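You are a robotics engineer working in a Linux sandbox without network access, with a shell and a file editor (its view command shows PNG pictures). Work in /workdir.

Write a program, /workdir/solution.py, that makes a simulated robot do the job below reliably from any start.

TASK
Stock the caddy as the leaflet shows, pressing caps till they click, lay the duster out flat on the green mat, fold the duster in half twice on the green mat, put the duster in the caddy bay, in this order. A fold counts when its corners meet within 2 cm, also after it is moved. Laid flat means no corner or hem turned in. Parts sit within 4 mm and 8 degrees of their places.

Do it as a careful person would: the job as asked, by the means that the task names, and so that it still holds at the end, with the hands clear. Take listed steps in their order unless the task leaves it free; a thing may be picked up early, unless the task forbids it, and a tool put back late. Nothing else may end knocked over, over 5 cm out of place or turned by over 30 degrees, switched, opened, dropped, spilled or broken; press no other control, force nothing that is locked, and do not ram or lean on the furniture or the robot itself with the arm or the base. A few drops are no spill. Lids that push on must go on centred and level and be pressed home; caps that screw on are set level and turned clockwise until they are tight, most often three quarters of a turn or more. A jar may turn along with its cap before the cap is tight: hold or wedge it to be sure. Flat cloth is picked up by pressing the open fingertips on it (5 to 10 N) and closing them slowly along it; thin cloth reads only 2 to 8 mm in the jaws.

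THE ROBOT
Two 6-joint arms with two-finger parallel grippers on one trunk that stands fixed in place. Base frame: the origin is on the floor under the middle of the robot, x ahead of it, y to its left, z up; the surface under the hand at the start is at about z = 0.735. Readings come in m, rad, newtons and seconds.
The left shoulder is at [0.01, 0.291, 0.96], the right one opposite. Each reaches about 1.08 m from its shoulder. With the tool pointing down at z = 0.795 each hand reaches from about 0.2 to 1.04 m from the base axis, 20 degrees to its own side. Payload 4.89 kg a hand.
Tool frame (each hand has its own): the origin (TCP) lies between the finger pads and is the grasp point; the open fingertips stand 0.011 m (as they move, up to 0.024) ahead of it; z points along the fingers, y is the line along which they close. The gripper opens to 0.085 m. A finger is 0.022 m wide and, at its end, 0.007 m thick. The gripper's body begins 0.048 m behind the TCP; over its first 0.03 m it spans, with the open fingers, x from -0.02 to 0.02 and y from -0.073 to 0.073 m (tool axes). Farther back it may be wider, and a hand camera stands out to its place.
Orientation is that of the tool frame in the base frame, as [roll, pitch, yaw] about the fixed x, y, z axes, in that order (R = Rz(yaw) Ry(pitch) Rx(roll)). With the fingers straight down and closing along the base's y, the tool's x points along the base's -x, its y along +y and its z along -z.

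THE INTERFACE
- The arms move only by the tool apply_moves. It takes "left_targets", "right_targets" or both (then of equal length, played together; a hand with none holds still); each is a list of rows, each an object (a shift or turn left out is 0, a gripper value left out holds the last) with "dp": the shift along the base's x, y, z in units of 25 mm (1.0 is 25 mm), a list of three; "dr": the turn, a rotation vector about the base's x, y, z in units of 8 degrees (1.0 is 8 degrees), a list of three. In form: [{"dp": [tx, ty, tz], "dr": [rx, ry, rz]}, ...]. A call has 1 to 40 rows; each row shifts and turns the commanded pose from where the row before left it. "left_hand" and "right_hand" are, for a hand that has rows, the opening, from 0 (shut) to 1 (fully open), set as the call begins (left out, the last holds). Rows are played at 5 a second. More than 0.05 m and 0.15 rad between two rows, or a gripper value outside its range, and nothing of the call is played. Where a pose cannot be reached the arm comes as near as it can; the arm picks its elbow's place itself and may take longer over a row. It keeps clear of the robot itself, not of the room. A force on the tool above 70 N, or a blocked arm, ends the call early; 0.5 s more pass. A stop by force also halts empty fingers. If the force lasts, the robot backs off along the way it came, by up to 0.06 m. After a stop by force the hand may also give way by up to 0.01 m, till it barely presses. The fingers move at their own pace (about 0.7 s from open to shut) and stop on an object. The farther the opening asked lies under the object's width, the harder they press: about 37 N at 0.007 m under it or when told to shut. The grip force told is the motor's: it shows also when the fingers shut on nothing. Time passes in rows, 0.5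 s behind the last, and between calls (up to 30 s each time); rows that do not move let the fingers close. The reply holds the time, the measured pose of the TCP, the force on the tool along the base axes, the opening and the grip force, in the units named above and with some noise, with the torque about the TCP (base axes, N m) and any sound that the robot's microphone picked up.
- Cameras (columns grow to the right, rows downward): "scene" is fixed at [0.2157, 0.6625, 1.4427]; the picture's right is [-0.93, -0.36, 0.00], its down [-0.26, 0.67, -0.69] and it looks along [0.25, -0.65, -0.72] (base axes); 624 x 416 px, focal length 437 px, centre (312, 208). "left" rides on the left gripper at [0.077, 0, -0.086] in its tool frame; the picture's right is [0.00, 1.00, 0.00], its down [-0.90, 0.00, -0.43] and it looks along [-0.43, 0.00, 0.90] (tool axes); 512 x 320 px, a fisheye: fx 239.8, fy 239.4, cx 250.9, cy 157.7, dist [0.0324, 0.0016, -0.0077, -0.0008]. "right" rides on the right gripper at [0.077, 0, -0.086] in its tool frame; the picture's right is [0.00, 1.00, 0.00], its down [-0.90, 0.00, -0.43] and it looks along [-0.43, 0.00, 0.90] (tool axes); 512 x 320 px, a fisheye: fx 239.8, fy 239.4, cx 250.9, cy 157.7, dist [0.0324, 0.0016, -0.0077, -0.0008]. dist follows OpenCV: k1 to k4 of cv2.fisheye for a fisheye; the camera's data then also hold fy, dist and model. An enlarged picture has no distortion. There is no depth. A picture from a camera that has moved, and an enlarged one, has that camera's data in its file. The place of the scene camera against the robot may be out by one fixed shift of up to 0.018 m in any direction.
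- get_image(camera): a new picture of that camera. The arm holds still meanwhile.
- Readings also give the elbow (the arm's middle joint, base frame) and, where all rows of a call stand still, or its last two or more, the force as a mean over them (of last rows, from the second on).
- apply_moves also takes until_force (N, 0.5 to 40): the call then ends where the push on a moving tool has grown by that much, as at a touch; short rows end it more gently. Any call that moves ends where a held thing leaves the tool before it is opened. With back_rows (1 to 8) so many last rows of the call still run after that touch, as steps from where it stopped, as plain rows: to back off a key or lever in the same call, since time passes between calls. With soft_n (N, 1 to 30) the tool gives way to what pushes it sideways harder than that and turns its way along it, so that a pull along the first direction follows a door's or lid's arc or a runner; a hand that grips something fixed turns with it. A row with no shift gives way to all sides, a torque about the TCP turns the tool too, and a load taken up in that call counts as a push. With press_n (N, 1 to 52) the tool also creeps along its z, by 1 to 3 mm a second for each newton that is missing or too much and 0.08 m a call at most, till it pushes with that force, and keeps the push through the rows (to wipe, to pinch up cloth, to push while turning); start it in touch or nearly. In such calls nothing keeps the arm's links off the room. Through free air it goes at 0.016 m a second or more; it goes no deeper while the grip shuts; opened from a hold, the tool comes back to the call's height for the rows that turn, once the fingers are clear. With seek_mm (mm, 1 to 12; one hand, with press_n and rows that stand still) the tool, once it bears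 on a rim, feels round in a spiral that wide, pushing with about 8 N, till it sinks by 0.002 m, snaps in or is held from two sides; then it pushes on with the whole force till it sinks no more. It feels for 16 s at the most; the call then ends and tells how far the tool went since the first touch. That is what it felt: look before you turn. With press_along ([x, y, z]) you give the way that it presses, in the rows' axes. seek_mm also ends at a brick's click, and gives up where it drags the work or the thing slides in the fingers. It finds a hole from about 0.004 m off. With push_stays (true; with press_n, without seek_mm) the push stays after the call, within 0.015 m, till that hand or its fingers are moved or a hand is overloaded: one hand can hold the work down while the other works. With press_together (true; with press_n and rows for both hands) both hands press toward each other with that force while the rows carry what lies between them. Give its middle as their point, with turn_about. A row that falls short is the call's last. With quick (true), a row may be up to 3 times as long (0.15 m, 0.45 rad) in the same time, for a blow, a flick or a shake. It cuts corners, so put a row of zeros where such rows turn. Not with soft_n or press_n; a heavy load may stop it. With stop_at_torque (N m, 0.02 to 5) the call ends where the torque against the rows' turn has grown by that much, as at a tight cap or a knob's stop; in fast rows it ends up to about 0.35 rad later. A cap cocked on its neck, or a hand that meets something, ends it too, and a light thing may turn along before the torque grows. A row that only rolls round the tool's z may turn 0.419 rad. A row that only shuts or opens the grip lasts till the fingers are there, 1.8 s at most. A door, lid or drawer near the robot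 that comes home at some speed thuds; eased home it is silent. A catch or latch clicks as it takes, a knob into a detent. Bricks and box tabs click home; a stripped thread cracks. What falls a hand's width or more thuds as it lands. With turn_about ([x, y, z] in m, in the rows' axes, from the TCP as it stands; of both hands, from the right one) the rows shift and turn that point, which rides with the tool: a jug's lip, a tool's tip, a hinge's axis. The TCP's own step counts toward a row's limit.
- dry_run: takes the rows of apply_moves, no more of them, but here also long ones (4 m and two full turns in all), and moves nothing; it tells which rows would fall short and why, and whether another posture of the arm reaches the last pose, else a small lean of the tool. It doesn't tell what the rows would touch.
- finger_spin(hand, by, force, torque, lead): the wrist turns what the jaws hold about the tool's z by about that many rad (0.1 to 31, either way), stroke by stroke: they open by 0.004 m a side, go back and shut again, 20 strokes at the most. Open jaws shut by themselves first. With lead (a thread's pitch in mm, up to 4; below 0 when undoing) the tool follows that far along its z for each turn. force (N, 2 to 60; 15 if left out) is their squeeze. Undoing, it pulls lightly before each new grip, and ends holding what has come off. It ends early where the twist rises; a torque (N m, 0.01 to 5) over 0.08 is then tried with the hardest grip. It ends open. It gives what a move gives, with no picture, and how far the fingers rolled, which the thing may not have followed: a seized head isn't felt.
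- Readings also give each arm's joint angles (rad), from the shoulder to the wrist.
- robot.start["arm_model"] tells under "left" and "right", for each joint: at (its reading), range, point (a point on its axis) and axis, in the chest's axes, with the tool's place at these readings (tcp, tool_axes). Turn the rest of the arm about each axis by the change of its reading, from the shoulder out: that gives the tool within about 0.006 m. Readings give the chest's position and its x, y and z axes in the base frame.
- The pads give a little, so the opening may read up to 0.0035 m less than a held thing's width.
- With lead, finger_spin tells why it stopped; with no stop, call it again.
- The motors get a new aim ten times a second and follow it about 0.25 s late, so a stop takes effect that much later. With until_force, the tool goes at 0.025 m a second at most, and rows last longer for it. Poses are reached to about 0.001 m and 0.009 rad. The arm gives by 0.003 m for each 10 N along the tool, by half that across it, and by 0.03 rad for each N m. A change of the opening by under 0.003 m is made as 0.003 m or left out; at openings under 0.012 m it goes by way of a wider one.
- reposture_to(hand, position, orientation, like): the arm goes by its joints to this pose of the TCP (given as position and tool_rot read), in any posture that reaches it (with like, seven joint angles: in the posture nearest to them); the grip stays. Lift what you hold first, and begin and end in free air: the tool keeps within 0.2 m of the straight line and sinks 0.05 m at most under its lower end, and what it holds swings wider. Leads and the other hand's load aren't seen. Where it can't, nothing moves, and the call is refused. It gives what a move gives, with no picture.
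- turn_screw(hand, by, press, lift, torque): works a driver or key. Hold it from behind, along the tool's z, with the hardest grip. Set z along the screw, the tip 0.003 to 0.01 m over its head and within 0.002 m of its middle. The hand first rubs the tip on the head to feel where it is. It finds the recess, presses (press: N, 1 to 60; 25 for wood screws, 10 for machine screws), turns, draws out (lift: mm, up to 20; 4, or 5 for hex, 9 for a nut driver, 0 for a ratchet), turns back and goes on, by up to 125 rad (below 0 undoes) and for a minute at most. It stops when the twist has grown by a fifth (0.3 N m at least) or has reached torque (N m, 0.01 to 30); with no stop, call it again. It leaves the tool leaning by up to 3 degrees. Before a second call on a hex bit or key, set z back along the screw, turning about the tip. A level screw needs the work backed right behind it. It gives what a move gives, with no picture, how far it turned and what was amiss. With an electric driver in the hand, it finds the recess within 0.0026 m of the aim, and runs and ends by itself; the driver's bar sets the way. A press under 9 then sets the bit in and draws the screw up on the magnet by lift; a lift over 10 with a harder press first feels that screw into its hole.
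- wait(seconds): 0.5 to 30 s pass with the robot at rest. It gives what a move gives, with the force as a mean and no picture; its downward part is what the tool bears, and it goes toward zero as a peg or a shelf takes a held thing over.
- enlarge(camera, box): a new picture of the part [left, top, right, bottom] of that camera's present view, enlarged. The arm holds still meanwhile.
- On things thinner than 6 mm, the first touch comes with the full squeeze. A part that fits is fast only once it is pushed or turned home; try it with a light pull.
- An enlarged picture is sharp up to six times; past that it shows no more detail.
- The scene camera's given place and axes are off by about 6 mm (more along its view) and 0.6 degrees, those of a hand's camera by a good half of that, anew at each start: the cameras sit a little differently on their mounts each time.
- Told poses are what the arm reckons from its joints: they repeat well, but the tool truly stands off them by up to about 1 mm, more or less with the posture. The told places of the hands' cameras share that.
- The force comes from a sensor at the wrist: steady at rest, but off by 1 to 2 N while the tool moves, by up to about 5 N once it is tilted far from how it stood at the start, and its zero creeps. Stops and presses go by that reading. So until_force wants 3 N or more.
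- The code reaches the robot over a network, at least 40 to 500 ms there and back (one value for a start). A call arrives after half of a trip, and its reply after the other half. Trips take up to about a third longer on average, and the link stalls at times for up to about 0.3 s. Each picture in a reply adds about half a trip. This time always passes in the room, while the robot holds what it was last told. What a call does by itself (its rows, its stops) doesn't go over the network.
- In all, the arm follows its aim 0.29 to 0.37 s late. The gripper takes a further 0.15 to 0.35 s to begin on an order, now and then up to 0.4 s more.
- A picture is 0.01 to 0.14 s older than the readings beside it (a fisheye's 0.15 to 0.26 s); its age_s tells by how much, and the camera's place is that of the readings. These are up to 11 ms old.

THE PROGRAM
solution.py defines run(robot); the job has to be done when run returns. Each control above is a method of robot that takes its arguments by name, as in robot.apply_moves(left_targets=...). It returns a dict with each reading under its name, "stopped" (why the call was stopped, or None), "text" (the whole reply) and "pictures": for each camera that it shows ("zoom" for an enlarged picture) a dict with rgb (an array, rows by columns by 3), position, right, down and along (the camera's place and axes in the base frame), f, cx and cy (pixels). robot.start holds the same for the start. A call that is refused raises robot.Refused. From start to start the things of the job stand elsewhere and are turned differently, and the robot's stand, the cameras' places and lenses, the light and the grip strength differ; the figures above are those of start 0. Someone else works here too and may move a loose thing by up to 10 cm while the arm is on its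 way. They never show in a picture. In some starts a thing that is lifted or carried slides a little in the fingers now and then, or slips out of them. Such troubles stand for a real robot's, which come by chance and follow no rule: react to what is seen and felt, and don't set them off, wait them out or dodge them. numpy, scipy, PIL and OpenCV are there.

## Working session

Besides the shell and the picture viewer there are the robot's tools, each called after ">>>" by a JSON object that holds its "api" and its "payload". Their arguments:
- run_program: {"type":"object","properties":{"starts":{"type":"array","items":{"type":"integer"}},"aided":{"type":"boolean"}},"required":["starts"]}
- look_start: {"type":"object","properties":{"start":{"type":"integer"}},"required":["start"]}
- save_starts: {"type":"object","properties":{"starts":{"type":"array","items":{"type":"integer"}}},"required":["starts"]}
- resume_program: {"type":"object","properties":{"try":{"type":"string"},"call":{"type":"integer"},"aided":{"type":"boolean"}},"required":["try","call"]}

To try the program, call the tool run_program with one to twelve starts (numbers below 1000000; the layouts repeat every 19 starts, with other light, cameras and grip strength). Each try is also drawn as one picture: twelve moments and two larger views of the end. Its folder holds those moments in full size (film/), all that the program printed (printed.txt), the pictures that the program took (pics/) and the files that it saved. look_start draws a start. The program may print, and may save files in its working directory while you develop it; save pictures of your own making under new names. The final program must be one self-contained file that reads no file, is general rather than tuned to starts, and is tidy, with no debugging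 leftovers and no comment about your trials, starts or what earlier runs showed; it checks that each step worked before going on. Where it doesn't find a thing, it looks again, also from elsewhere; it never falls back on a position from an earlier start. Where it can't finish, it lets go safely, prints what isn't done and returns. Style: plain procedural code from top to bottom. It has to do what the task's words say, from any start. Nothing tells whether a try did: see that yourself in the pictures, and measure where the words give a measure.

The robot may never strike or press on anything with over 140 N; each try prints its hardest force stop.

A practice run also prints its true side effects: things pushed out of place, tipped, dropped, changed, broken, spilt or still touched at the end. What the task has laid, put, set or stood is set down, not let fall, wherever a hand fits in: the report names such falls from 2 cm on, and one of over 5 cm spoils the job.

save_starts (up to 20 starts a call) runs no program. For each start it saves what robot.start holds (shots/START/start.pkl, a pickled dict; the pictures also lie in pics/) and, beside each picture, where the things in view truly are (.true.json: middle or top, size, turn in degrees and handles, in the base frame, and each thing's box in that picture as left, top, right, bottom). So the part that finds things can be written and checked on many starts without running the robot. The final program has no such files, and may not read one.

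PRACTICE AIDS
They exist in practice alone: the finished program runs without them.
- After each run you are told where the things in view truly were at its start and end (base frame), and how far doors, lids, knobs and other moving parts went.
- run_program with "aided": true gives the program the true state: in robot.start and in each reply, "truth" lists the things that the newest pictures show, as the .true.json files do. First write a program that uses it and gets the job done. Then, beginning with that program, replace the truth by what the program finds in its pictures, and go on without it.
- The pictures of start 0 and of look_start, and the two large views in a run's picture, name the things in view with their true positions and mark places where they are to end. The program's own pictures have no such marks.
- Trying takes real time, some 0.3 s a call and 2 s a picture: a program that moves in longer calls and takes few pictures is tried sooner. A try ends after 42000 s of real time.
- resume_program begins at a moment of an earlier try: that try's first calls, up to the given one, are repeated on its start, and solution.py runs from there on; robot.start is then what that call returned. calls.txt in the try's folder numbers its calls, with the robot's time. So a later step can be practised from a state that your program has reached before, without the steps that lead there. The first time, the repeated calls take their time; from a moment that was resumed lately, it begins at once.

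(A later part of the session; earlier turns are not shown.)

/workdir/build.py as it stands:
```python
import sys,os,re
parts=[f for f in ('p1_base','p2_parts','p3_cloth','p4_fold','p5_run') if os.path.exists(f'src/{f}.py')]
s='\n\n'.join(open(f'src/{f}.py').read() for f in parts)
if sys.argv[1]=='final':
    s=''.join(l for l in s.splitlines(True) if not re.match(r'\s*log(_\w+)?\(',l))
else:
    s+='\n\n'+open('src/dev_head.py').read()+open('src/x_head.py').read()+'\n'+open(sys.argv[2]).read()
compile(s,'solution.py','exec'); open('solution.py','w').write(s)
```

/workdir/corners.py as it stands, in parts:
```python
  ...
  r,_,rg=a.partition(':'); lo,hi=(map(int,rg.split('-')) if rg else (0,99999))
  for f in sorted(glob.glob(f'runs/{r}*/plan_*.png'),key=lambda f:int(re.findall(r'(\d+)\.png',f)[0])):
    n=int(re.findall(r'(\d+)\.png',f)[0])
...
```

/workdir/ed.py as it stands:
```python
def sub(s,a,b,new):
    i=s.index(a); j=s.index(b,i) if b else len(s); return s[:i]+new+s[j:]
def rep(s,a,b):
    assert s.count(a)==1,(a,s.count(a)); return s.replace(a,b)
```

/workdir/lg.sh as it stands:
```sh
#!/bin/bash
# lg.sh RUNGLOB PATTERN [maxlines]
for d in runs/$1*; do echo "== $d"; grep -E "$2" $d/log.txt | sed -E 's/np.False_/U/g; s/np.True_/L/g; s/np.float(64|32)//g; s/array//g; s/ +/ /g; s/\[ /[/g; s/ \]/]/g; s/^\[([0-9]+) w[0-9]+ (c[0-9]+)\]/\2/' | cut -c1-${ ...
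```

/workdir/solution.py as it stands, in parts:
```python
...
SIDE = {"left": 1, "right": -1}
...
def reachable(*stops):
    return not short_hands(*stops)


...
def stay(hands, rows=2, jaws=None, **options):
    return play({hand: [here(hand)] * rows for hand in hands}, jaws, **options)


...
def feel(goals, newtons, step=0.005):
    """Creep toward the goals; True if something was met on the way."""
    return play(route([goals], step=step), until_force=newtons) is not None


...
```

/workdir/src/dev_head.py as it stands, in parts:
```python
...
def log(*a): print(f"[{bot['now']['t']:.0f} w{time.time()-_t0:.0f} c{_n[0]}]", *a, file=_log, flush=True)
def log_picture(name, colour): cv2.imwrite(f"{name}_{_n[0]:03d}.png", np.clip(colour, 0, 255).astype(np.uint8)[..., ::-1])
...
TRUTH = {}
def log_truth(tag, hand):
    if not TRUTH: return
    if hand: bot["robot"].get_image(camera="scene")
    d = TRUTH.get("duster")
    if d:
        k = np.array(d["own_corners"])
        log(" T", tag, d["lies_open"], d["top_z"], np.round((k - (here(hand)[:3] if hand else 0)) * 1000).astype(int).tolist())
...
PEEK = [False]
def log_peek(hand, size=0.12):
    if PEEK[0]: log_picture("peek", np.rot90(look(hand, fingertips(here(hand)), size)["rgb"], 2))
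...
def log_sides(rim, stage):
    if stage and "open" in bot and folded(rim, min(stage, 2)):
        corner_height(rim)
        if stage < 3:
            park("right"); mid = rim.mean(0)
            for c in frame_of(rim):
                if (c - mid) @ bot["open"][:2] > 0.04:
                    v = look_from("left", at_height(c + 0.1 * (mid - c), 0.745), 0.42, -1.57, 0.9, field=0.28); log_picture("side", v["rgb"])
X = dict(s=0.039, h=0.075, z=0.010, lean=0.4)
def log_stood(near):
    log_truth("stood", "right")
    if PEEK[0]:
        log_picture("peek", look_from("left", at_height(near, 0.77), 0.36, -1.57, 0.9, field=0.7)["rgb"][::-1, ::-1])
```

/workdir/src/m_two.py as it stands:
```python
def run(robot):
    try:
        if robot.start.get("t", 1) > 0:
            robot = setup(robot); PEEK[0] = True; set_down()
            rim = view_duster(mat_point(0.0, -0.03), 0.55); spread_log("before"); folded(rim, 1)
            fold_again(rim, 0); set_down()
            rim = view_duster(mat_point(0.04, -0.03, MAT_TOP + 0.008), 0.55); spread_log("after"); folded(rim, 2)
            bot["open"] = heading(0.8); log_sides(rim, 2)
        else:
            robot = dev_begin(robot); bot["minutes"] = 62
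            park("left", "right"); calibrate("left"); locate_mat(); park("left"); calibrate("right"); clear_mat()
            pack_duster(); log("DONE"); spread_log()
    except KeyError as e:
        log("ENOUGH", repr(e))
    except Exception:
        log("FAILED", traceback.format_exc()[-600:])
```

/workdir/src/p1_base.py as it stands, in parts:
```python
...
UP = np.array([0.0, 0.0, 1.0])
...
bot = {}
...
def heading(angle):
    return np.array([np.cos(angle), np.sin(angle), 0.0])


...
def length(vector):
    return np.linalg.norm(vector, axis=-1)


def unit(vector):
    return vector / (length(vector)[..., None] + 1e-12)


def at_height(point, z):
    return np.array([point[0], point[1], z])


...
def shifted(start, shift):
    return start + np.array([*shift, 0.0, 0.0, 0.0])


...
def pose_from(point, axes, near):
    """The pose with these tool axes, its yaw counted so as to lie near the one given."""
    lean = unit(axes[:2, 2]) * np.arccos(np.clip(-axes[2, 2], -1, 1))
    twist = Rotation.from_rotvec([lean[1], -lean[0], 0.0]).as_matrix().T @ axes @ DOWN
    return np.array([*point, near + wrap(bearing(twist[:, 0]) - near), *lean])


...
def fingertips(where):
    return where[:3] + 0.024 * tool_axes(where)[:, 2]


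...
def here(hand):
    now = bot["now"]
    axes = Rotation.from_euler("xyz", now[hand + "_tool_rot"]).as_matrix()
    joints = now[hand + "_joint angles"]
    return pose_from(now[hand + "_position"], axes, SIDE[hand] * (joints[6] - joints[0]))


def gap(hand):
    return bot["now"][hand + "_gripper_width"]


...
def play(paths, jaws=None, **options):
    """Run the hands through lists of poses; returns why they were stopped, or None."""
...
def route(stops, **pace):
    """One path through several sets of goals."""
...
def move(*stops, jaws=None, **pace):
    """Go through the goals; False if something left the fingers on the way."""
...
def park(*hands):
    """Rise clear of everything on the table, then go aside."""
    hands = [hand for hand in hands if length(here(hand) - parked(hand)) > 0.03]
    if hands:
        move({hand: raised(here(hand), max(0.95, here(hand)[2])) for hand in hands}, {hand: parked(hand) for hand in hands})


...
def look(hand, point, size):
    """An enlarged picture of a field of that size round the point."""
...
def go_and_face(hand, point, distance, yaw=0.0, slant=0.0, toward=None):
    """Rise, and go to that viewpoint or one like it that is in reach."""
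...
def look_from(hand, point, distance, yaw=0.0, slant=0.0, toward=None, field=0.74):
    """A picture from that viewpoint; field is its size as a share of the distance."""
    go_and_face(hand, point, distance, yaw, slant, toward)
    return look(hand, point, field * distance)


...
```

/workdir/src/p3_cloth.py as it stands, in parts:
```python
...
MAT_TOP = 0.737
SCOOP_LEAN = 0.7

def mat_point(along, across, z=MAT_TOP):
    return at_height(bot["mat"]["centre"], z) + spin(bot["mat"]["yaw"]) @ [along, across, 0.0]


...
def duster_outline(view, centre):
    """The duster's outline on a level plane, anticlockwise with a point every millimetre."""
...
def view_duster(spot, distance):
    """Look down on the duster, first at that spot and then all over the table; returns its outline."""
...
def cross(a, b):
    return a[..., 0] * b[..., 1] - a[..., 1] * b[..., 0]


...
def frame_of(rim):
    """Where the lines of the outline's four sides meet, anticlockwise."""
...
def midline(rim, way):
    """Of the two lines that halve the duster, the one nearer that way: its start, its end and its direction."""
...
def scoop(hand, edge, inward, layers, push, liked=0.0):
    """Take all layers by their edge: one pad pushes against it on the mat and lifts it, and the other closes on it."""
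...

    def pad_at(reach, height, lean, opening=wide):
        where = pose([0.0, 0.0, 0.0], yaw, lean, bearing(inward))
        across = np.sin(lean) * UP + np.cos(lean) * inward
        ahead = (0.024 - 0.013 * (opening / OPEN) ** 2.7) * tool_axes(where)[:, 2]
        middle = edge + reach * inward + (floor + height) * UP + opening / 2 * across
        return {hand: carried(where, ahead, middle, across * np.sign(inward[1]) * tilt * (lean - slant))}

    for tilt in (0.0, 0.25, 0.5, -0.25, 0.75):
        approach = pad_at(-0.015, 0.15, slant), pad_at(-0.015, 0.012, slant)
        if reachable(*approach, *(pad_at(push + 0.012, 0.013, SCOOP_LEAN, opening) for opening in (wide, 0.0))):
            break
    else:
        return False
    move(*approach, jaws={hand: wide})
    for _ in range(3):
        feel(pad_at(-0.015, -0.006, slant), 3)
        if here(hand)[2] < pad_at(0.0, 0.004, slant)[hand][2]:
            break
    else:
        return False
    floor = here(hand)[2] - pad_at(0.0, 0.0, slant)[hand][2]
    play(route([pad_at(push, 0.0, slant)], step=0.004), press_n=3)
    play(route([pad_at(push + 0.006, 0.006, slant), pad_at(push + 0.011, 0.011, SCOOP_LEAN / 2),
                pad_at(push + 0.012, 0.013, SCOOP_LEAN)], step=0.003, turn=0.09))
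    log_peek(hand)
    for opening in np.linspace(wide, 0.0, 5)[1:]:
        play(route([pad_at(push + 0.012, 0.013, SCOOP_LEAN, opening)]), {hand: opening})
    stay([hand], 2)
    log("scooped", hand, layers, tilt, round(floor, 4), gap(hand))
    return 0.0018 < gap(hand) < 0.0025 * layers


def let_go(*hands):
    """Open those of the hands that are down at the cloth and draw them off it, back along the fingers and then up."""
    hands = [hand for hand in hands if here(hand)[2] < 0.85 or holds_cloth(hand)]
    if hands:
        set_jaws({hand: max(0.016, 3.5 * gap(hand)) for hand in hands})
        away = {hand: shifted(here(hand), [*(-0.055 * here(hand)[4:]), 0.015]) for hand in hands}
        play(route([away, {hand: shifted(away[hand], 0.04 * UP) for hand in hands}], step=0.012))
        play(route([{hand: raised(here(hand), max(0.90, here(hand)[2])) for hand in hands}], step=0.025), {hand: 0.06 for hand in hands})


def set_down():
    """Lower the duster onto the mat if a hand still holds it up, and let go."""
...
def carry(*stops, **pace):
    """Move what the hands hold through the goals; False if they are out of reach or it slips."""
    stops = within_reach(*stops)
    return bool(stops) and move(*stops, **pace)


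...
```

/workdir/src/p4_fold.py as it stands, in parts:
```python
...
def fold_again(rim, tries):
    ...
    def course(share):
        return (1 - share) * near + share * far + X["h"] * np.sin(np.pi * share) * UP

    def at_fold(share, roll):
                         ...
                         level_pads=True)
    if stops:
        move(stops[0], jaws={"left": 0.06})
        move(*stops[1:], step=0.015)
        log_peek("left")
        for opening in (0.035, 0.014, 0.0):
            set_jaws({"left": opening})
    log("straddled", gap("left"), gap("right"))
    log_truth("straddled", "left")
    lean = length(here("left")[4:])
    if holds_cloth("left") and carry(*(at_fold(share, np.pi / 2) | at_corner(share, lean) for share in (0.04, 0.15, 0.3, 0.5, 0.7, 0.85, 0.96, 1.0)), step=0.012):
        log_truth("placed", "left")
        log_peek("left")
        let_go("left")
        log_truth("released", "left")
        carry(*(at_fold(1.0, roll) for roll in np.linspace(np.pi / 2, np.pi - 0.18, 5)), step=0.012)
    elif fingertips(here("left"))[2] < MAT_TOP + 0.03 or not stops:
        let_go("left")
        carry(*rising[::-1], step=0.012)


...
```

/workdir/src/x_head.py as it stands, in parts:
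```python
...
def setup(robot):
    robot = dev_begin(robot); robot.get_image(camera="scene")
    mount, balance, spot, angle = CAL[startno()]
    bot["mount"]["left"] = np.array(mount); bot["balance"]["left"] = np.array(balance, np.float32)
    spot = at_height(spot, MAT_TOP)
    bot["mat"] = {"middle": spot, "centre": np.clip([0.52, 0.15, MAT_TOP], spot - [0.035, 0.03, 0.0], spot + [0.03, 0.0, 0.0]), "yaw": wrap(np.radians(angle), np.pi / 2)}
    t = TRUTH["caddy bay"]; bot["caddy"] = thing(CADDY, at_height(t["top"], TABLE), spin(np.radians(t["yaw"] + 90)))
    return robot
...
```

```bash
cd /workdir && cp src/p3_cloth.py old/p3_059.py && cp src/p4_fold.py old/p4_059.py && cat ed.py && python3 - <<'E'
from ed import *
s=open('src/p3_cloth.py').read()
s=rep(s,"""    play(route([pad_at(push + 0.006, 0.006, slant), pad_at(push + 0.011, 0.011, SCOOP_LEAN / 2),
                pad_at(push + 0.012, 0.013, SCOOP_LEAN)], step=0.003, turn=0.09))""","""    play(route([pad_at(push + 0.5 * X["on"], 0.006, slant), pad_at(push + 0.9 * X["on"], 0.011, SCOOP_LEAN / 2),
                pad_at(push + X["on"], 0.013, SCOOP_LEAN)], step=0.003, turn=0.09))""")
s=rep(s,"play(route([pad_at(push + 0.012, 0.013, SCOOP_LEAN, opening)]), {hand: opening})","play(route([pad_at(push + X[\"on\"], 0.013, SCOOP_LEAN, opening)]), {hand: opening})")
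open('src/p3_cloth.py','w').write(s)
s=open('src/p4_fold.py').read()
s=rep(s,"""        carry(*(at_fold(1.0, roll) for roll in np.linspace(np.pi / 2, np.pi - 0.18, 5)), step=0.012)
""","""        carry(*(at_fold(1.0, roll) for roll in np.linspace(np.pi / 2, np.pi - 0.18, 5)), step=0.012)
        log_adjust(leftward, along)
""")
s=rep(s,"""    log_truth("straddled", "left")
""","""    log_truth("straddled", "left")
    log_peek("left")
""")
open('src/p4_fold.py','w').write(s)
s=open('src/dev_head.py').read()
s=rep(s,'X = dict(s=0.039,','X = dict(on=0.006, s=0.039,')
s+='''def log_adjust(leftward, along):
    if not PEEK[0]: return
    def tell(tag):
        bot["robot"].get_image(camera="scene"); log(" T", tag, np.round(np.array(TRUTH["duster"]["own_corners"]) * 1000).astype(int).tolist(), np.round(fingertips(here("right")) * 1000))
    tell("down"); spot = mat_point(0.06, -0.03, 0.745)
    duster_outline(look_from("left", spot, 0.36, -0.6, 0.2, field=0.8), spot)
    move({"right": shifted(here("right"), 0.009 * leftward)}, step=0.004); tell("shifted")
    duster_outline(look("left", spot, 0.29), spot)
'''
open('src/dev_head.py','w').write(s)
E
python3 build.py dev src/m_two.py
```

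```text
def sub(s,a,b,new):
    i=s.index(a); j=s.index(b,i) if b else len(s); return s[:i]+new+s[j:]
def rep(s,a,b):
    assert s.count(a)==1,(a,s.count(a)); return s.replace(a,b)
```

>>> {"api": "resume_program", "payload": {"try": "046_start0", "call": 215, "aided": true}}

```text
start 0: the program ran to its end; ended at 496 s after 81 calls; force stops 0; side effects: none; picture: runs/060_start0/film.png
truly, at the start (base frame, m): cleaning caddy middle [0.417, -0.156, 0.748], turned -88.0 degrees; cleaner bottle middle [0.706, -0.31, 0.779], turned -120.0 degrees; swab tube middle [0.391, -0.35, 0.77], turned -94.0 degrees; dusting brush middle [0.513, -0.306, 0.775], turned -5.0 degrees; air blower middle [0.398, -0.481, 0.787], turned 50.0 degrees; bottle cap middle [0.591, -0.359, 0.747], turned 0.0 degrees; tube cap middle [0.521, -0.357, 0.745], turned -156.0 degrees; brush cap middle [0.323, -0.324, 0.749], turned 140.0 degrees; duster middle [0.694, -0.178, 0.755], its own corners [[0.612, -0.231, 0.739], [0.607, -0.146, 0.741], [0.744, -0.201, 0.755], [0.746, -0.27, 0.736]], 21% lying open; green mat top [0.458, 0.171, 0.737], turned -86.0 degrees; caddy bay top [0.393, -0.156, 0.741], turned -88.0 degrees; radio housing middle [0.563, -0.574, 0.795], turned -86.0 degrees; short antenna middle [0.628, -0.499, 0.784], turned 94.0 degrees; channel knob middle [0.46, -0.531, 0.745], turned 94.0 degrees; antenna holder middle [0.628, -0.499, 0.747], turned -86.0 degrees; volume knob middle [0.435, -0.612, 0.743], turned 94.0 degrees
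truly, at the end (base frame, m): cleaning caddy middle [0.417, -0.156, 0.748], turned -88.0 degrees; cleaner bottle middle [0.706, -0.31, 0.779], turned -120.0 degrees; swab tube middle [0.391, -0.35, 0.77], turned -94.0 degrees; dusting brush middle [0.513, -0.306, 0.775], turned -5.0 degrees; air blower middle [0.398, -0.481, 0.787], turned 50.0 degrees; bottle cap middle [0.591, -0.359, 0.747], turned 0.0 degrees; tube cap middle [0.521, -0.357, 0.745], turned -156.0 degrees; brush cap middle [0.323, -0.324, 0.749], turned 140.0 degrees; duster middle [0.557, 0.126, 0.743], its own corners [[0.626, 0.198, 0.744], [0.629, 0.184, 0.738], [0.611, 0.206, 0.748], [0.617, 0.2, 0.745]], 26% lying open; green mat top [0.458, 0.171, 0.737], turned -86.0 degrees; caddy bay top [0.393, -0.156, 0.741], turned -88.0 degrees; red tape gun middle [0.407, 0.482, 0.764], turned 14.0 degrees; radio housing middle [0.563, -0.574, 0.795], turned -86.0 degrees; leaflet middle [0.796, 0.153, 0.868], turned -86.0 degrees; short antenna middle [0.628, -0.499, 0.784], turned 94.0 degrees; channel knob middle [0.46, -0.531, 0.745], turned 94.0 degrees
truly, parts that move: spares carton right top flap turns from 90 (shut) to 0 (open) degrees: -0 at the start, -0 to -0 on the way, -0 at the end; spares carton back top flap turns from 90 (shut) to 0 (open) degrees: 0 at the start, 0 to 0 on the way, 0 at the end; spares carton right wall turns from 90 (shut) to 0 (open) degrees: 2 at the start, 2 to 2 on the way, 2 at the end; spares carton back wall turns from 90 (shut) to 0 (open) degrees: 178 at the start, 178 to 178 on the way, 178 at the end; spares carton right bottom flap turns from 90 (shut) to 0 (open) degrees: -0 at the start, -0 to -0 on the way, -0 at the end
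```

```bash
cd /workdir; cat mont.py; W=150 ./lg.sh 060 . ; ls runs/060_start0/*.png; cat > ims.py <<'E'
import sys,glob,re,cv2,numpy as np
# ims.py cols size RUN [skip-regex] : all saved pictures of a run in call order
cols,size=int(sys.argv[1]),int(sys.argv[2]); tiles=[]
fs=sorted([f for f in glob.glob(f'runs/{sys.argv[3]}*/*_[0-9]*.png') if re.search(sys.argv[4] if len(sys.argv)>4 else '.',f.split('/')[-1])],key=lambda f:(f.split('/')[1],int(re.findall(r'(\d+)\.png',f)[0])))
for f in fs:
    im=cv2.imread(f)
    if 'plan' in f:
        h=cv2.cvtColor(im,cv2.COLOR_BGR2HSV); m=np.argwhere((h[...,0]>19)&(h[...,0]<32)&(h[...,1]>140)); c=np.median(m,0).astype(int); half=110 if len(m)<30000 else 200
        im=cv2.copyMakeBorder(im,half,half,half,half,0)[c[0]:c[0]+2*half,c[1]:c[1]+2*half]
    im=cv2.resize(im,(size,size),interpolation=cv2.INTER_AREA if im.shape[0]>size else cv2.INTER_CUBIC)
    cv2.putText(im,f.split('start')[1][:-4],(3,14),0,0.45,(255,255,255),1); tiles.append(im)
while len(tiles)%cols: tiles.append(np.zeros_like(tiles[0]))
cv2.imwrite('v/b.png',np.vstack([np.hstack(tiles[i:i+cols]) for i in range(0,len(tiles),cols)]))
E
python3 ims.py 4 340 060 '^(?!plan_01)'
```

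```text
import sys
from PIL import Image, ImageDraw
def mont(files,out,cols=3,scale=1.0,label=True):
    ims=[Image.open(f).convert('RGB') if isinstance(f,str) else Image.fromarray(f) for f in files]
    ims=[im.resize((int(im.width*scale),int(im.height*scale)),Image.LANCZOS) if scale!=1 else im for im in ims]
    w=max(i.width for i in ims);h=max(i.height for i in ims)
    rows=(len(ims)+cols-1)//cols
    W=Image.new('RGB',(w*min(cols,len(ims)),h*rows))
    for j,im in enumerate(ims):
        if label and isinstance(files[j],str): ImageDraw.Draw(im).text((3,3),'/'.join(files[j].split('/')[-3:]).replace('/pics',''),fill=(255,0,255))
        W.paste(im,(w*(j%cols),h*(j//cols)))
    W.save(out)
if __name__=='__main__':
    mont(sys.argv[4:],sys.argv[1],int(sys.argv[2]),float(sys.argv[3]))
== runs/060_start0
c15 T view 0.52 0.753 [[324, 182, 744], [330, 181, 748], [620, 196, 753], [614, 197, 747]]
c15 SPREAD before 296 [7, 290, 9, 290] [[-148, -7, -4], [-142, -8, 0], [148, 7, 5], [142, 8, -1]]
c15 folded? 1 share 0.51 [1. 2. 3. 4.] [2. 0. 1. 7.] -2 4
c27 scooped right 2 0.0 0.0002 0.0021
c30 T stood 0.41 0.847 [[-88, 84, -110], [-77, 86, -100], [207, 102, -99], [202, 103, -105]]
c41 straddled 0.0024 0.0021
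c42 T straddled 0.39 0.847 [[-22, 8, -28], [-13, 14, -19], [262, 39, -19], [268, 32, -25]]
c46 T placed 0.25 0.847 [[-2, 19, -15], [14, 12, -18], [10, 22, -24], [16, 16, -28]]
c51 T released 0.26 0.848 [[-9, 5, -146], [11, -17, -151], [-5, 4, -151], [1, -1, -155]]
c54 T down [[629, 198, 743], [629, 182, 738], [611, 205, 749], [617, 200, 745]] [618. 58. 756.]
c60 T shifted [[629, 199, 743], [629, 184, 738], [611, 207, 747], [617, 200, 744]] [618. 67. 757.]
c70 T view 0.26 0.764 [[626, 198, 744], [629, 184, 738], [611, 206, 748], [617, 200, 745]]
c70 SPREAD after 30 [16, 30, 9, 9] [[5, 1, 0], [8, -13, -6], [-10, 9, 4], [-4, 3, 1]]
c70 folded? 2 share 0.25 [-8. 3. 4. 6.] [0. 6. 5. 10.] -3 7
c70 folded? 2 share 0.25 [-8. 3. 4. 6.] [0. 6. 5. 10.] -3 7
c76 heights [-2.]
runs/060_start0/film.png
runs/060_start0/peek_022.png
runs/060_start0/peek_034.png
runs/060_start0/peek_038.png
runs/060_start0/peek_043.png
runs/060_start0/peek_047.png
runs/060_start0/plan_015.png
runs/060_start0/plan_058.png
runs/060_start0/plan_061.png
runs/060_start0/plan_070.png
runs/060_start0/plan_076.png
runs/060_start0/side_081.png
```

View /workdir/v/b.png

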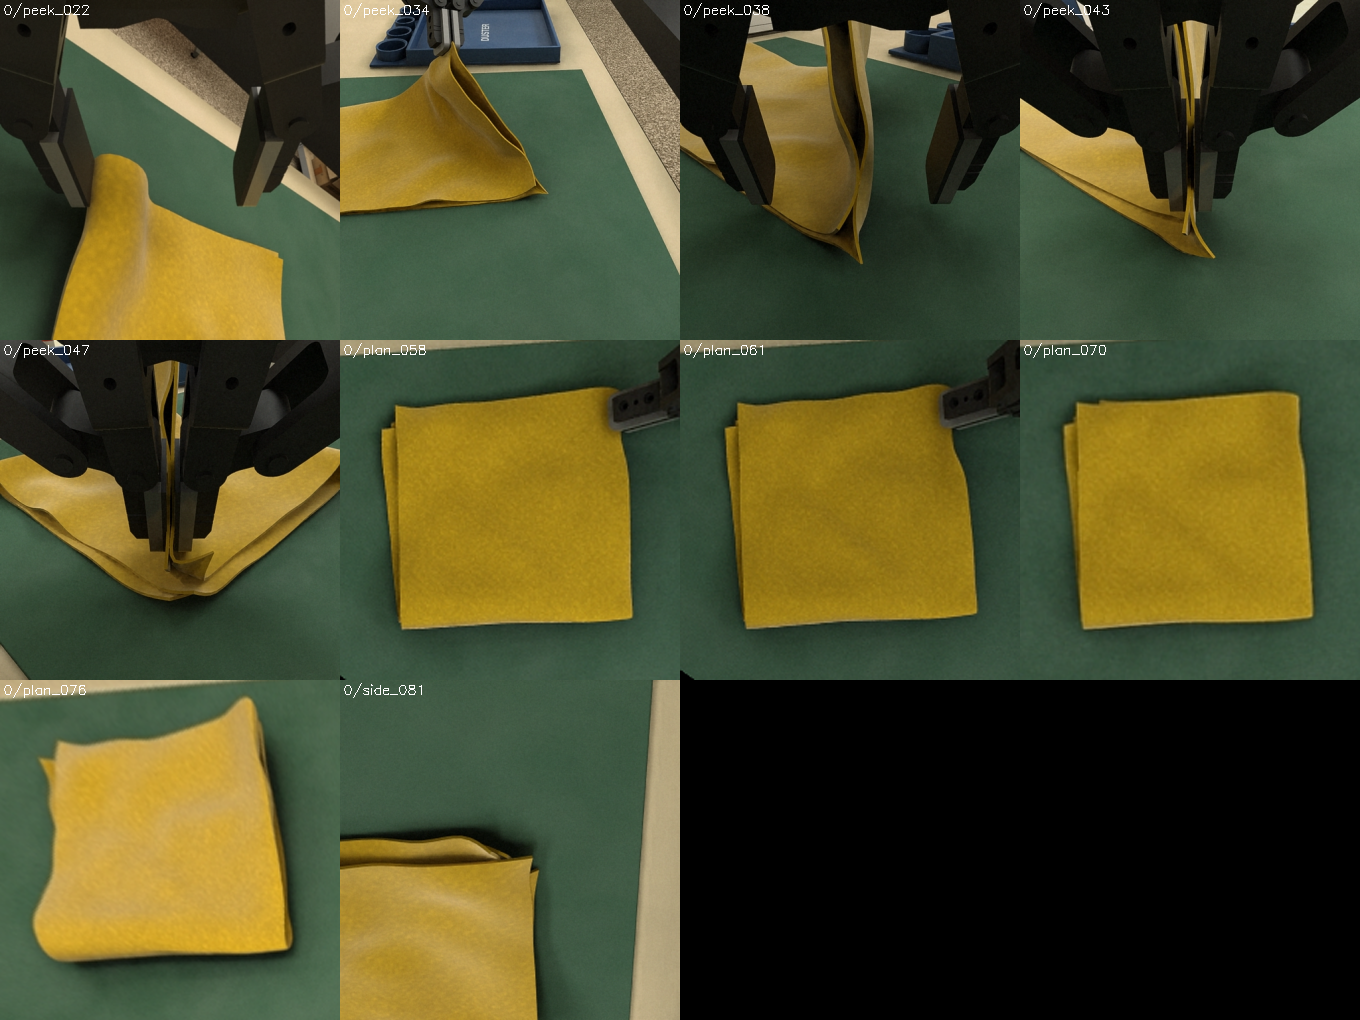

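```bash
cd /workdir
cat > src/m_lift.py <<'E'
def tell(tag):
    bot["robot"].get_image(camera="scene"); k = (np.array(TRUTH["duster"]["own_corners"]) - bot["pivot"]) @ bot["frame"]
    log(" T", tag, np.round(k * 1000).astype(int).tolist(), np.round((fingertips(here("right")) - bot["pivot"]) @ bot["frame"] * 1000), gap("right"))
def run(robot):
    try:
        robot = setup(robot); set_down()
        rim = view_duster(mat_point(0.0, -0.03), 0.55)
        along = midline(rim, heading(bot["mat"]["yaw"]))[2]
        leftward = np.cross(UP, along)
        corners = sorted((at_height(corner, MAT_TOP + 0.002) for corner in frame_of(rim)), key=lambda corner: corner @ leftward)
        (start, end), (near, far) = (sorted(pair, key=lambda corner: corner @ along) for pair in (corners[:2], corners[2:]))
        pivot, inset = (start + end) / 2 + 0.002 * leftward, 0.014
        bot["pivot"], bot["frame"] = at_height(pivot, MAT_TOP), np.array([along, leftward, UP]).T
        def at_fold(angle, roll):
            hinge = -np.cos(angle) * along + np.sin(angle) * leftward
            spoke = np.cos(angle) * hinge + np.sin(angle) * Rotation.from_rotvec(roll * hinge).apply(unit(np.cross(UP, hinge)))
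            liked = np.sin(SCOOP_LEAN) * leftward - np.cos(SCOOP_LEAN) * UP
            fingers = unit(liked - 0.6 * (liked @ spoke) * spoke)
            closing = unit(np.cross(spoke, fingers))
            return {"right": pose_from(pivot + (length(end - start) / 2 - inset) * spoke - 0.024 * fingers,
                                       np.array([np.cross(closing, fingers), closing, fingers]).T, np.pi / 2)}
        park("left"); tell("before")
        scoop("right", at_height(start, MAT_TOP) + inset * along, leftward, 2, 0.005, np.pi)
        spot = at_height(near + 0.04 * along - 0.04 * leftward, 0.77)
        go_and_face("left", spot, 0.36, -1.57, 1.0)
        carry(*(at_fold(np.pi / 4, roll) for roll in np.linspace(0.2, np.pi / 2, 5)[1:]), step=0.012); tell("45")
        for a, r in ((55, 90), (65, 90), (55, 110), (65, 110), (75, 100), (65, 90)):
            move(at_fold(np.radians(a), np.radians(r)), step=0.008); tell(f"{a} {r}")
            log_picture("peek", look("left", spot, 0.24)["rgb"])
        move(at_fold(np.pi / 4, np.pi / 2), step=0.008); tell("45")
        carry(*(at_fold(np.pi / 4, roll) for roll in np.linspace(np.pi / 2, 0.2, 5)[1:]), step=0.012); tell("back")
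        log_picture("peek", look("left", spot, 0.24)["rgb"])
    except Exception:
        log("FAILED", traceback.format_exc()[-600:])
E
python3 build.py dev src/m_lift.py
```

```text
(no output)
```

>>> {"api": "resume_program", "payload": {"try": "046_start0", "call": 215, "aided": true}}

```text
start 0: the program ran to its end; ended at 441 s after 57 calls; force stops 0; side effects: duster is still touched; picture: runs/061_start0/film.png
truly, at the start (base frame, m): cleaning caddy middle [0.417, -0.156, 0.748], turned -88.0 degrees; cleaner bottle middle [0.706, -0.31, 0.779], turned -120.0 degrees; swab tube middle [0.391, -0.35, 0.77], turned -94.0 degrees; dusting brush middle [0.513, -0.306, 0.775], turned -5.0 degrees; air blower middle [0.398, -0.481, 0.787], turned 50.0 degrees; bottle cap middle [0.591, -0.359, 0.747], turned 0.0 degrees; tube cap middle [0.521, -0.357, 0.745], turned -156.0 degrees; brush cap middle [0.323, -0.324, 0.749], turned 140.0 degrees; duster middle [0.694, -0.178, 0.755], its own corners [[0.612, -0.231, 0.739], [0.607, -0.146, 0.741], [0.744, -0.201, 0.755], [0.746, -0.27, 0.736]], 21% lying open; green mat top [0.458, 0.171, 0.737], turned -86.0 degrees; caddy bay top [0.393, -0.156, 0.741], turned -88.0 degrees; radio housing middle [0.563, -0.574, 0.795], turned -86.0 degrees; short antenna middle [0.628, -0.499, 0.784], turned 94.0 degrees; channel knob middle [0.46, -0.531, 0.745], turned 94.0 degrees; antenna holder middle [0.628, -0.499, 0.747], turned -86.0 degrees; volume knob middle [0.435, -0.612, 0.743], turned 94.0 degrees
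truly, at the end (base frame, m): cleaning caddy middle [0.417, -0.156, 0.748], turned -88.0 degrees; cleaner bottle middle [0.706, -0.31, 0.779], turned -120.0 degrees; swab tube middle [0.391, -0.35, 0.77], turned -94.0 degrees; dusting brush middle [0.513, -0.306, 0.775], turned -5.0 degrees; air blower middle [0.398, -0.481, 0.787], turned 50.0 degrees; bottle cap middle [0.591, -0.359, 0.747], turned 0.0 degrees; tube cap middle [0.521, -0.357, 0.745], turned -156.0 degrees; brush cap middle [0.323, -0.324, 0.749], turned 140.0 degrees; duster middle [0.482, 0.118, 0.741], its own corners [[0.324, 0.177, 0.746], [0.457, 0.089, 0.74], [0.617, 0.195, 0.753], [0.613, 0.196, 0.748]], 52% lying open; green mat top [0.458, 0.171, 0.737], turned -86.0 degrees; caddy bay top [0.393, -0.156, 0.741], turned -88.0 degrees; red tape gun middle [0.407, 0.482, 0.764], turned 14.0 degrees; spares carton right wall middle [0.378, 0.697, 0.74], turned to 2.0 degrees (shut 90.0, open 0.0); spares carton right bottom flap middle [0.289, 0.691, 0.74], turned to -0.0 degrees (shut 90.0, open 0.0); spares carton right top flap middle [0.468, 0.703, 0.74], turned to -0.0 degrees (shut 90.0, open 0.0)
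truly, parts that move: spares carton right top flap turns from 90 (shut) to 0 (open) degrees: -0 at the start, -0 to -0 on the way, -0 at the end; spares carton back top flap turns from 90 (shut) to 0 (open) degrees: 0 at the start, 0 to 0 on the way, 0 at the end; spares carton right wall turns from 90 (shut) to 0 (open) degrees: 2 at the start, 2 to 2 on the way, 2 at the end; spares carton back wall turns from 90 (shut) to 0 (open) degrees: 178 at the start, 178 to 178 on the way, 178 at the end; spares carton right bottom flap turns from 90 (shut) to 0 (open) degrees: -0 at the start, -0 to -0 on the way, -0 at the end
```

```bash
cd /workdir; W=150 ./lg.sh 061 . ; python3 ims.py 4 340 061 peek
```

```text
== runs/061_start0
c15 T view 0.52 0.753 [[324, 182, 744], [330, 181, 748], [620, 196, 753], [614, 197, 747]]
c17 T before [[-149, 145, 7], [-144, 144, 11], [147, 137, 16], [141, 139, 10]] [-57. -465. 338.] 0.0603
c27 scooped right 2 0.0 0.0001 0.0021
c33 T 45 [[-149, 142, 7], [-138, 143, 18], [147, 137, 16], [141, 139, 10]] [-67. 68. 98.] 0.0021
c35 T 55 90 [[-80, 164, 22], [-68, 168, 26], [147, 137, 16], [141, 139, 10]] [-45. 64. 113.] 0.0021
c38 T 65 90 [[-9, 127, 22], [1, 112, 15], [147, 137, 16], [141, 139, 10]] [-24. 52. 125.] 0.0021
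c41 T 55 110 [[-16, 126, 8], [-2, 120, 3], [147, 137, 16], [141, 139, 10]] [-13. 86. 107.] 0.0021
c44 T 65 110 [[2, 136, 8], [9, 128, 4], [147, 137, 16], [141, 139, 10]] [14. 69. 118.] 0.0021
c47 T 75 100 [[37, 68, 21], [20, 48, 6], [147, 137, 16], [141, 139, 10]] [13. 40. 131.] 0.0021
c50 T 65 90 [[17, 65, 24], [17, 51, 8], [147, 137, 16], [141, 139, 10]] [-25. 52. 125.] 0.0021
c53 T 45 [[7, 74, 27], [6, 54, 11], [147, 137, 16], [141, 139, 10]] [-68. 67. 98.] 0.0021
c56 T back [[-150, 140, 9], [-23, 42, 3], [144, 137, 16], [140, 138, 11]] [-135. 1. 21.] 0.0021
```

View /workdir/v/b.png

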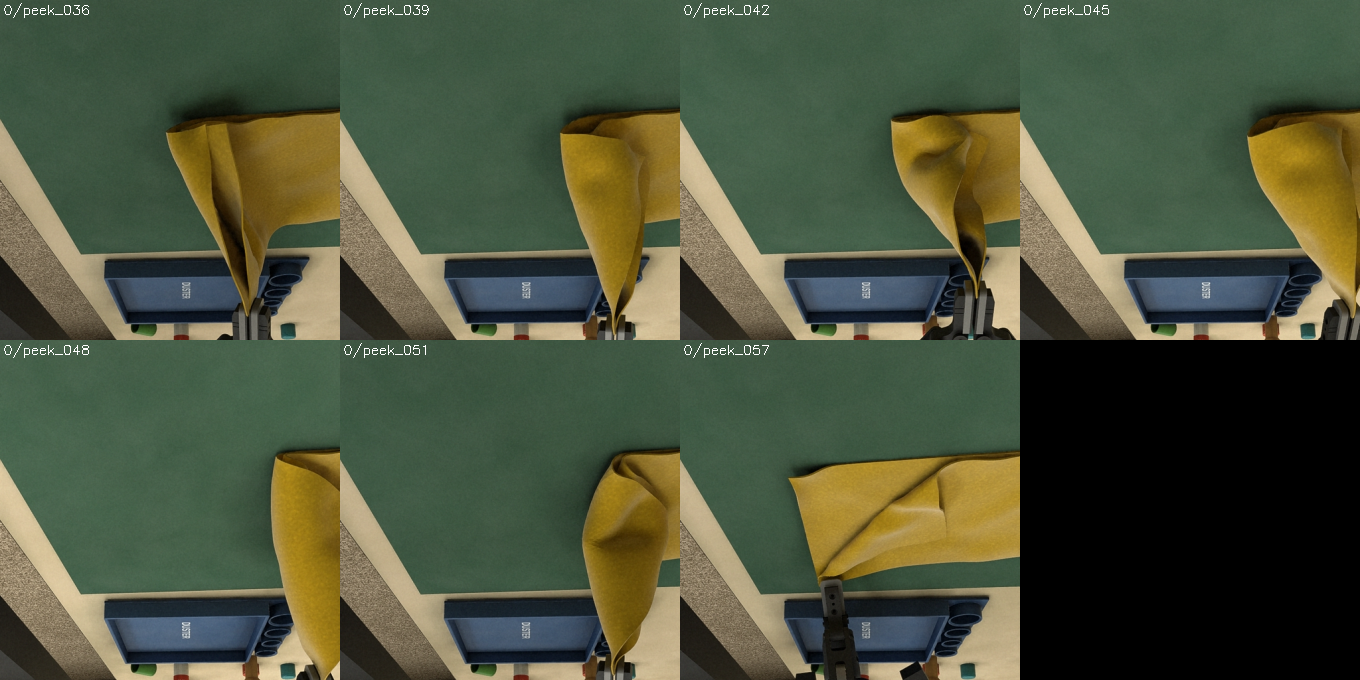

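```bash
cd /workdir
sed -n '/^def fold_again/,/^def drag_into/p' old/p4_057.py; grep -E "SPREAD|gap| T " runs/049_start0/log.txt | cut -c1-200
```

```text
[362 w7 c6]  T view 0.52 0.753 [[324, 182, 744], [330, 181, 748], [620, 196, 753], [614, 197, 747]]
[375 w46 c13]  T flicked [[324, 182, 744], [331, 182, 748], [620, 196, 753], [614, 197, 747]] [[460, 580, 1076], [352, 77, 763]]
[385 w91 c21]  T shut [[324, 182, 744], [329, 171, 746], [617, 197, 752], [613, 196, 747]] [[460, 580, 1077], [354, 48, 749]]
[385 w91 c21] gap [0.0105]
[395 w154 c27]  T flicked [[331, 167, 760], [330, 164, 756], [617, 197, 752], [613, 196, 747]] [[347, 145, 764], [354, 48, 749]]
[405 w200 c35]  T shut [[329, 180, 756], [330, 176, 753], [617, 197, 752], [613, 196, 747]] [[345, 175, 750], [354, 49, 749]]
[405 w200 c35] gap [0.0024]
[410 w237 c39]  T top [[476, 183, 870], [477, 182, 865], [617, 196, 753], [613, 195, 748]] [[474, 187, 852], [483, 54, 852]]
[413 w268 c42]  T placed [[617, 195, 770], [614, 194, 765], [617, 194, 754], [614, 195, 748]] [[602, 195, 757], [613, 65, 757]]
[417 w289 c46]  T off [[626, 200, 754], [623, 200, 752], [619, 197, 748], [617, 199, 746]] [[600, 226, 768], [615, 35, 769]]
[425 w297 c49]  T view 0.26 0.755 [[626, 200, 754], [623, 200, 752], [619, 197, 748], [617, 199, 746]]
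[425 w297 c49]  SPREAD two 12 [4, 6, 3, 12] [[5, 1, 4], [2, 1, 2], [-2, -2, -2], [-4, 0, -4]]
[439 w340 c56]  T flicked [[626, 200, 754], [623, 200, 752], [619, 197, 748], [617, 199, 746]] [[460, 580, 1076], [522, 87, 766]]
[449 w389 c64]  T shut [[616, 196, 754], [615, 196, 752], [614, 193, 749], [612, 196, 747]] [[460, 580, 1076], [496, 58, 749]]
[449 w389 c64] gap [0.0033]sed: can't read old/p4_057.py: No such file or directory
```

```bash
cd /workdir && ls old; sed -n '/^def fold_again/,/^def drag_into/p' runs/057_start26/solution.py; grep -h "scooped left" runs/05[67]*/log.txt; for s in 22 35 37; do grep -h "^.*mat \[" runs/056_start$s/log.txt | tail -1; done
```

```text
p1_base_057.py
p2_054.py
p2_056.py
p2_parts_057.py
p3_049.py
p3_054.py
p3_056.py
p3_059.py
p3_cloth_057.py
p4_049.py
p4_056.py
p4_059.py
p4_fold_057.py
p5_run_057.py
def fold_again(rim, tries):
    """Take both corners of the strip's near end and turn that end over onto the far one."""
    ahead = heading(bot["mat"]["yaw"])
    along = midline(rim, ahead)[2]
    leftward = np.cross(UP, along)
    corners = sorted((at_height(corner, MAT_TOP) for corner in frame_of(rim)), key=lambda corner: corner @ leftward)
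    sides = {hand: sorted(pair, key=lambda corner: corner @ along) for hand, pair in (("right", corners[:2]), ("left", corners[2:]))}
    inset, push = ((0.02, 0.005), (0.012, 0.008), (0.028, 0.011))[tries % 3]
    park("left")
    if not all(scoop(hand, near + inset * along, -SIDE[hand] * leftward, 2, push) for hand, (near, _) in sides.items()):
        return
    log_truth("scooped", "left")
    bot["open"] = unit(along + leftward)

    def turned_over(share, height, roll):
        return {hand: on_tips((1 - share) * (near + inset * along) + share * (far - (inset + 0.004) * along)
                              - (0.001 + (0.006 + 0.05 * height) * SIDE[hand]) * leftward + height * UP, bearing(along) + SIDE[hand] * roll,
                              -SIDE[hand] * leftward * SCOOP_LEAN * (0.94 + 3 * height)) for hand, (near, far) in sides.items()}

    for roll in (2.6, 2.4, 2.2, 2.0):
        stops = within_reach(turned_over(0.05, 0.04, 0.4), turned_over(0.25, 0.085, 1.2), turned_over(0.5, 0.115, 1.7),
                             turned_over(0.8, 0.07, min(roll, 2.3)), turned_over(1.0, 0.03, roll), turned_over(1.0, 0.02, roll))
        if stops:
            if not move(*stops, step=0.015):
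                carry(*stops[:2][::-1], turned_over(0.0, 0.016, 0.0), step=0.015)
            log_truth("placed", "left")
            return


def drag_into_bay(rim, tries):
[1118 w3226 c744] scooped left 2 0.0 -0.0005 0.002
[964 w2564 c657] scooped left 2 0.0 0.0003 0.0028
[1132 w3185 c724] scooped left 2 0.0 0.0001 0.0018
[1816 w6975 c1120] scooped left 2 0.0 0.0005 0.0015
[1870 w7205 c1154] scooped left 2 0.0 0.0004 0.0031
[1376 w4779 c758] scooped left 2 0.0 0.0006 0.0009
[1447 w5014 c792] scooped left 2 0.0 0.0005 0.0
[1358 w4231 c701] scooped left 2 0.0 0.0006 0.0097
[1426 w4461 c735] scooped left 2 0.0 0.0005 0.004
[32 w40 c29] mat [0.503 0.19  0.737] [418. 395.] 6.3
[32 w44 c29] mat [0.533 0.197 0.737] [396. 416.] 84.6
[32 w39 c29] mat [0.652 0.19  0.737] [397. 417.] 87.3
```

```bash
cd /workdir && python3 - <<'E'
from ed import *
s=open('src/p3_cloth.py').read()
s=sub(s,"    for tilt in (0.0, 0.25, 0.5, -0.25, 0.75):","def let_go",'''    course = [(push + reach, height, max(slant, lean)) for reach, height, lean in X["course"]]
    closing = [(course[-1][0], course[-1][1], lean, opening)
               for lean, opening in np.linspace((course[-1][2], wide), (SCOOP_LEAN, 0.0), 5)[1:]]
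    for tilt in (0.0, 0.25, 0.5, -0.25, 0.75):
        approach = pad_at(-0.015, 0.15, slant), pad_at(-0.015, 0.012, slant)
        if reachable(*approach, pad_at(*course[-1]), pad_at(*closing[-1])):
            break
    else:
        return False
    move(*approach, jaws={hand: wide})
    for _ in range(3):
        feel(pad_at(-0.015, -0.006, slant), 3)
        if here(hand)[2] < pad_at(0.0, 0.004, slant)[hand][2]:
            break
    else:
        return False
    floor = here(hand)[2] - pad_at(0.0, 0.0, slant)[hand][2]
    play(route([pad_at(push, 0.0, slant)], step=0.004), press_n=3)
    log_peek(hand)
    play(route([pad_at(*stop) for stop in course[:-1]], step=0.003, turn=0.09))
    log_peek(hand)
    play(route([pad_at(*stop) for stop in course[-1:]], step=0.003, turn=0.09))
    log_peek(hand)
    for stop in closing:
        play(route([pad_at(*stop)]), {hand: stop[3]})
    stay([hand], 2)
    log_peek(hand)
    log("scooped", hand, layers, tilt, round(floor, 4), gap(hand))
    return 0.0018 < gap(hand) < 0.0025 * layers


''')
s=rep(s,"SCOOP_LEAN = 0.7","SCOOP_LEAN = 0.8")
open('src/p3_cloth.py','w').write(s)
s=open('src/p4_fold.py').read()
old=open('runs/057_start26/solution.py').read()
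f=old[old.index("def fold_again"):old.index("def drag_into_bay")]
f=rep(f,"""    if not all(scoop(hand, near + inset * along, -SIDE[hand] * leftward, 2, push) for hand, (near, _) in sides.items()):
        return
""","""    for hand, (near, _) in sides.items():
        scoop(hand, near + inset * along, -SIDE[hand] * leftward, 2, push + 0.003 * (hand == "left"))
        log_truth("scooped", "right")
""")
f=rep(f,"(0.006 + 0.05 * height)","(0.014 + 0.05 * height)")
f=rep(f,"""            log_truth("placed", "left")
""","""            log_truth("placed", "left")
            log_peek("left")
""")
s=sub(s,"def fold_again","def drag_into_bay",f)
open('src/p4_fold.py','w').write(s)
s=open('src/dev_head.py').read()
s=sub(s,'X = dict(','def log_stood','X = dict(course=((0.002, 0.007, 0.0), (0.004, 0.013, 0.5), (0.005, 0.018, 1.0), (0.014, 0.014, 1.0)))\n')
open('src/dev_head.py','w').write(s)
s=open('src/m_two.py').read()
s=rep(s,"""            bot["open"] = heading(0.8); log_sides(rim, 2)\n""","")
open('src/m_two.py','w').write(s)
E
python3 build.py dev src/m_two.py
```

```text
(no output)
```

>>> {"api": "resume_program", "payload": {"try": "046_start0", "call": 215, "aided": true}}

```text
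start 0: the program ran to its end; ended at 465 s after 63 calls; force stops 0; side effects: none; picture: runs/062_start0/film.png
truly, at the start (base frame, m): cleaning caddy middle [0.417, -0.156, 0.748], turned -88.0 degrees; cleaner bottle middle [0.706, -0.31, 0.779], turned -120.0 degrees; swab tube middle [0.391, -0.35, 0.77], turned -94.0 degrees; dusting brush middle [0.513, -0.306, 0.775], turned -5.0 degrees; air blower middle [0.398, -0.481, 0.787], turned 50.0 degrees; bottle cap middle [0.591, -0.359, 0.747], turned 0.0 degrees; tube cap middle [0.521, -0.357, 0.745], turned -156.0 degrees; brush cap middle [0.323, -0.324, 0.749], turned 140.0 degrees; duster middle [0.694, -0.178, 0.755], its own corners [[0.612, -0.231, 0.739], [0.607, -0.146, 0.741], [0.744, -0.201, 0.755], [0.746, -0.27, 0.736]], 21% lying open; green mat top [0.458, 0.171, 0.737], turned -86.0 degrees; caddy bay top [0.393, -0.156, 0.741], turned -88.0 degrees; radio housing middle [0.563, -0.574, 0.795], turned -86.0 degrees; short antenna middle [0.628, -0.499, 0.784], turned 94.0 degrees; channel knob middle [0.46, -0.531, 0.745], turned 94.0 degrees; antenna holder middle [0.628, -0.499, 0.747], turned -86.0 degrees; volume knob middle [0.435, -0.612, 0.743], turned 94.0 degrees
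truly, at the end (base frame, m): cleaning caddy middle [0.417, -0.156, 0.748], turned -88.0 degrees; cleaner bottle middle [0.706, -0.31, 0.779], turned -120.0 degrees; swab tube middle [0.391, -0.35, 0.77], turned -94.0 degrees; dusting brush middle [0.513, -0.306, 0.775], turned -5.0 degrees; air blower middle [0.398, -0.481, 0.787], turned 50.0 degrees; bottle cap middle [0.591, -0.359, 0.747], turned 0.0 degrees; tube cap middle [0.521, -0.357, 0.745], turned -156.0 degrees; brush cap middle [0.323, -0.324, 0.749], turned 140.0 degrees; duster middle [0.554, 0.129, 0.742], its own corners [[0.615, 0.181, 0.748], [0.615, 0.199, 0.749], [0.62, 0.195, 0.751], [0.616, 0.198, 0.746]], 27% lying open; green mat top [0.458, 0.171, 0.737], turned -86.0 degrees; caddy bay top [0.393, -0.156, 0.741], turned -88.0 degrees; radio housing middle [0.563, -0.574, 0.795], turned -86.0 degrees; short antenna middle [0.628, -0.499, 0.784], turned 94.0 degrees; channel knob middle [0.46, -0.531, 0.745], turned 94.0 degrees; antenna holder middle [0.628, -0.499, 0.747], turned -86.0 degrees; volume knob middle [0.435, -0.612, 0.743], turned 94.0 degrees
truly, parts that move: spares carton right top flap turns from 90 (shut) to 0 (open) degrees: -0 at the start, -0 to -0 on the way, -0 at the end; spares carton back top flap turns from 90 (shut) to 0 (open) degrees: 0 at the start, 0 to 0 on the way, 0 at the end; spares carton right wall turns from 90 (shut) to 0 (open) degrees: 2 at the start, 2 to 2 on the way, 2 at the end; spares carton back wall turns from 90 (shut) to 0 (open) degrees: 178 at the start, 178 to 178 on the way, 178 at the end
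```

```bash
cd /workdir; W=150 ./lg.sh 062 . ; python3 ims.py 4 320 062 'peek|plan_0[3-9]'
```

```text
== runs/062_start0
c15 T view 0.52 0.753 [[324, 182, 744], [330, 181, 748], [620, 196, 753], [614, 197, 747]]
c15 SPREAD before 296 [7, 290, 9, 290] [[-148, -7, -4], [-142, -8, 0], [148, 7, 5], [142, 8, -1]]
c15 folded? 1 share 0.51 [1. 2. 3. 4.] [2. 0. 1. 6.] -3 4
c31 scooped right 2 0.0 0.0002 0.0105
c32 T scooped 0.51 0.756 [[-30, 143, -24], [-23, 143, -20], [266, 157, -15], [260, 158, -21]]
c33 DRY left hand would fall short: row 6 (row 6: the arm would meet the robot's body; short by 0.014 m and 0.122 rad; no clear posture reaches the 
c48 scooped left 2 0.25 0.0001 0.0015
c49 T scooped 0.5 0.757 [[-22, 120, -22], [-17, 125, -16], [266, 156, -15], [260, 158, -21]]
c50 T scooped 0.5 0.757 [[-17, -22, -21], [-12, -17, -15], [271, 14, -14], [265, 16, -20]]
c53 T placed 0.27 0.777 [[11, -30, -21], [8, -20, -14], [20, -12, -21], [16, -9, -27]]
c63 T view 0.27 0.762 [[615, 181, 748], [615, 199, 749], [620, 195, 751], [616, 198, 746]]
c63 SPREAD after 18 [18, 7, 7, 17] [[-2, -12, 0], [-2, 6, 1], [3, 2, 3], [-1, 5, -2]]
c63 folded? 2 share 0.25 [-2. -1. -1. 3.] [3. 2. 2. 8.] -2 6
```

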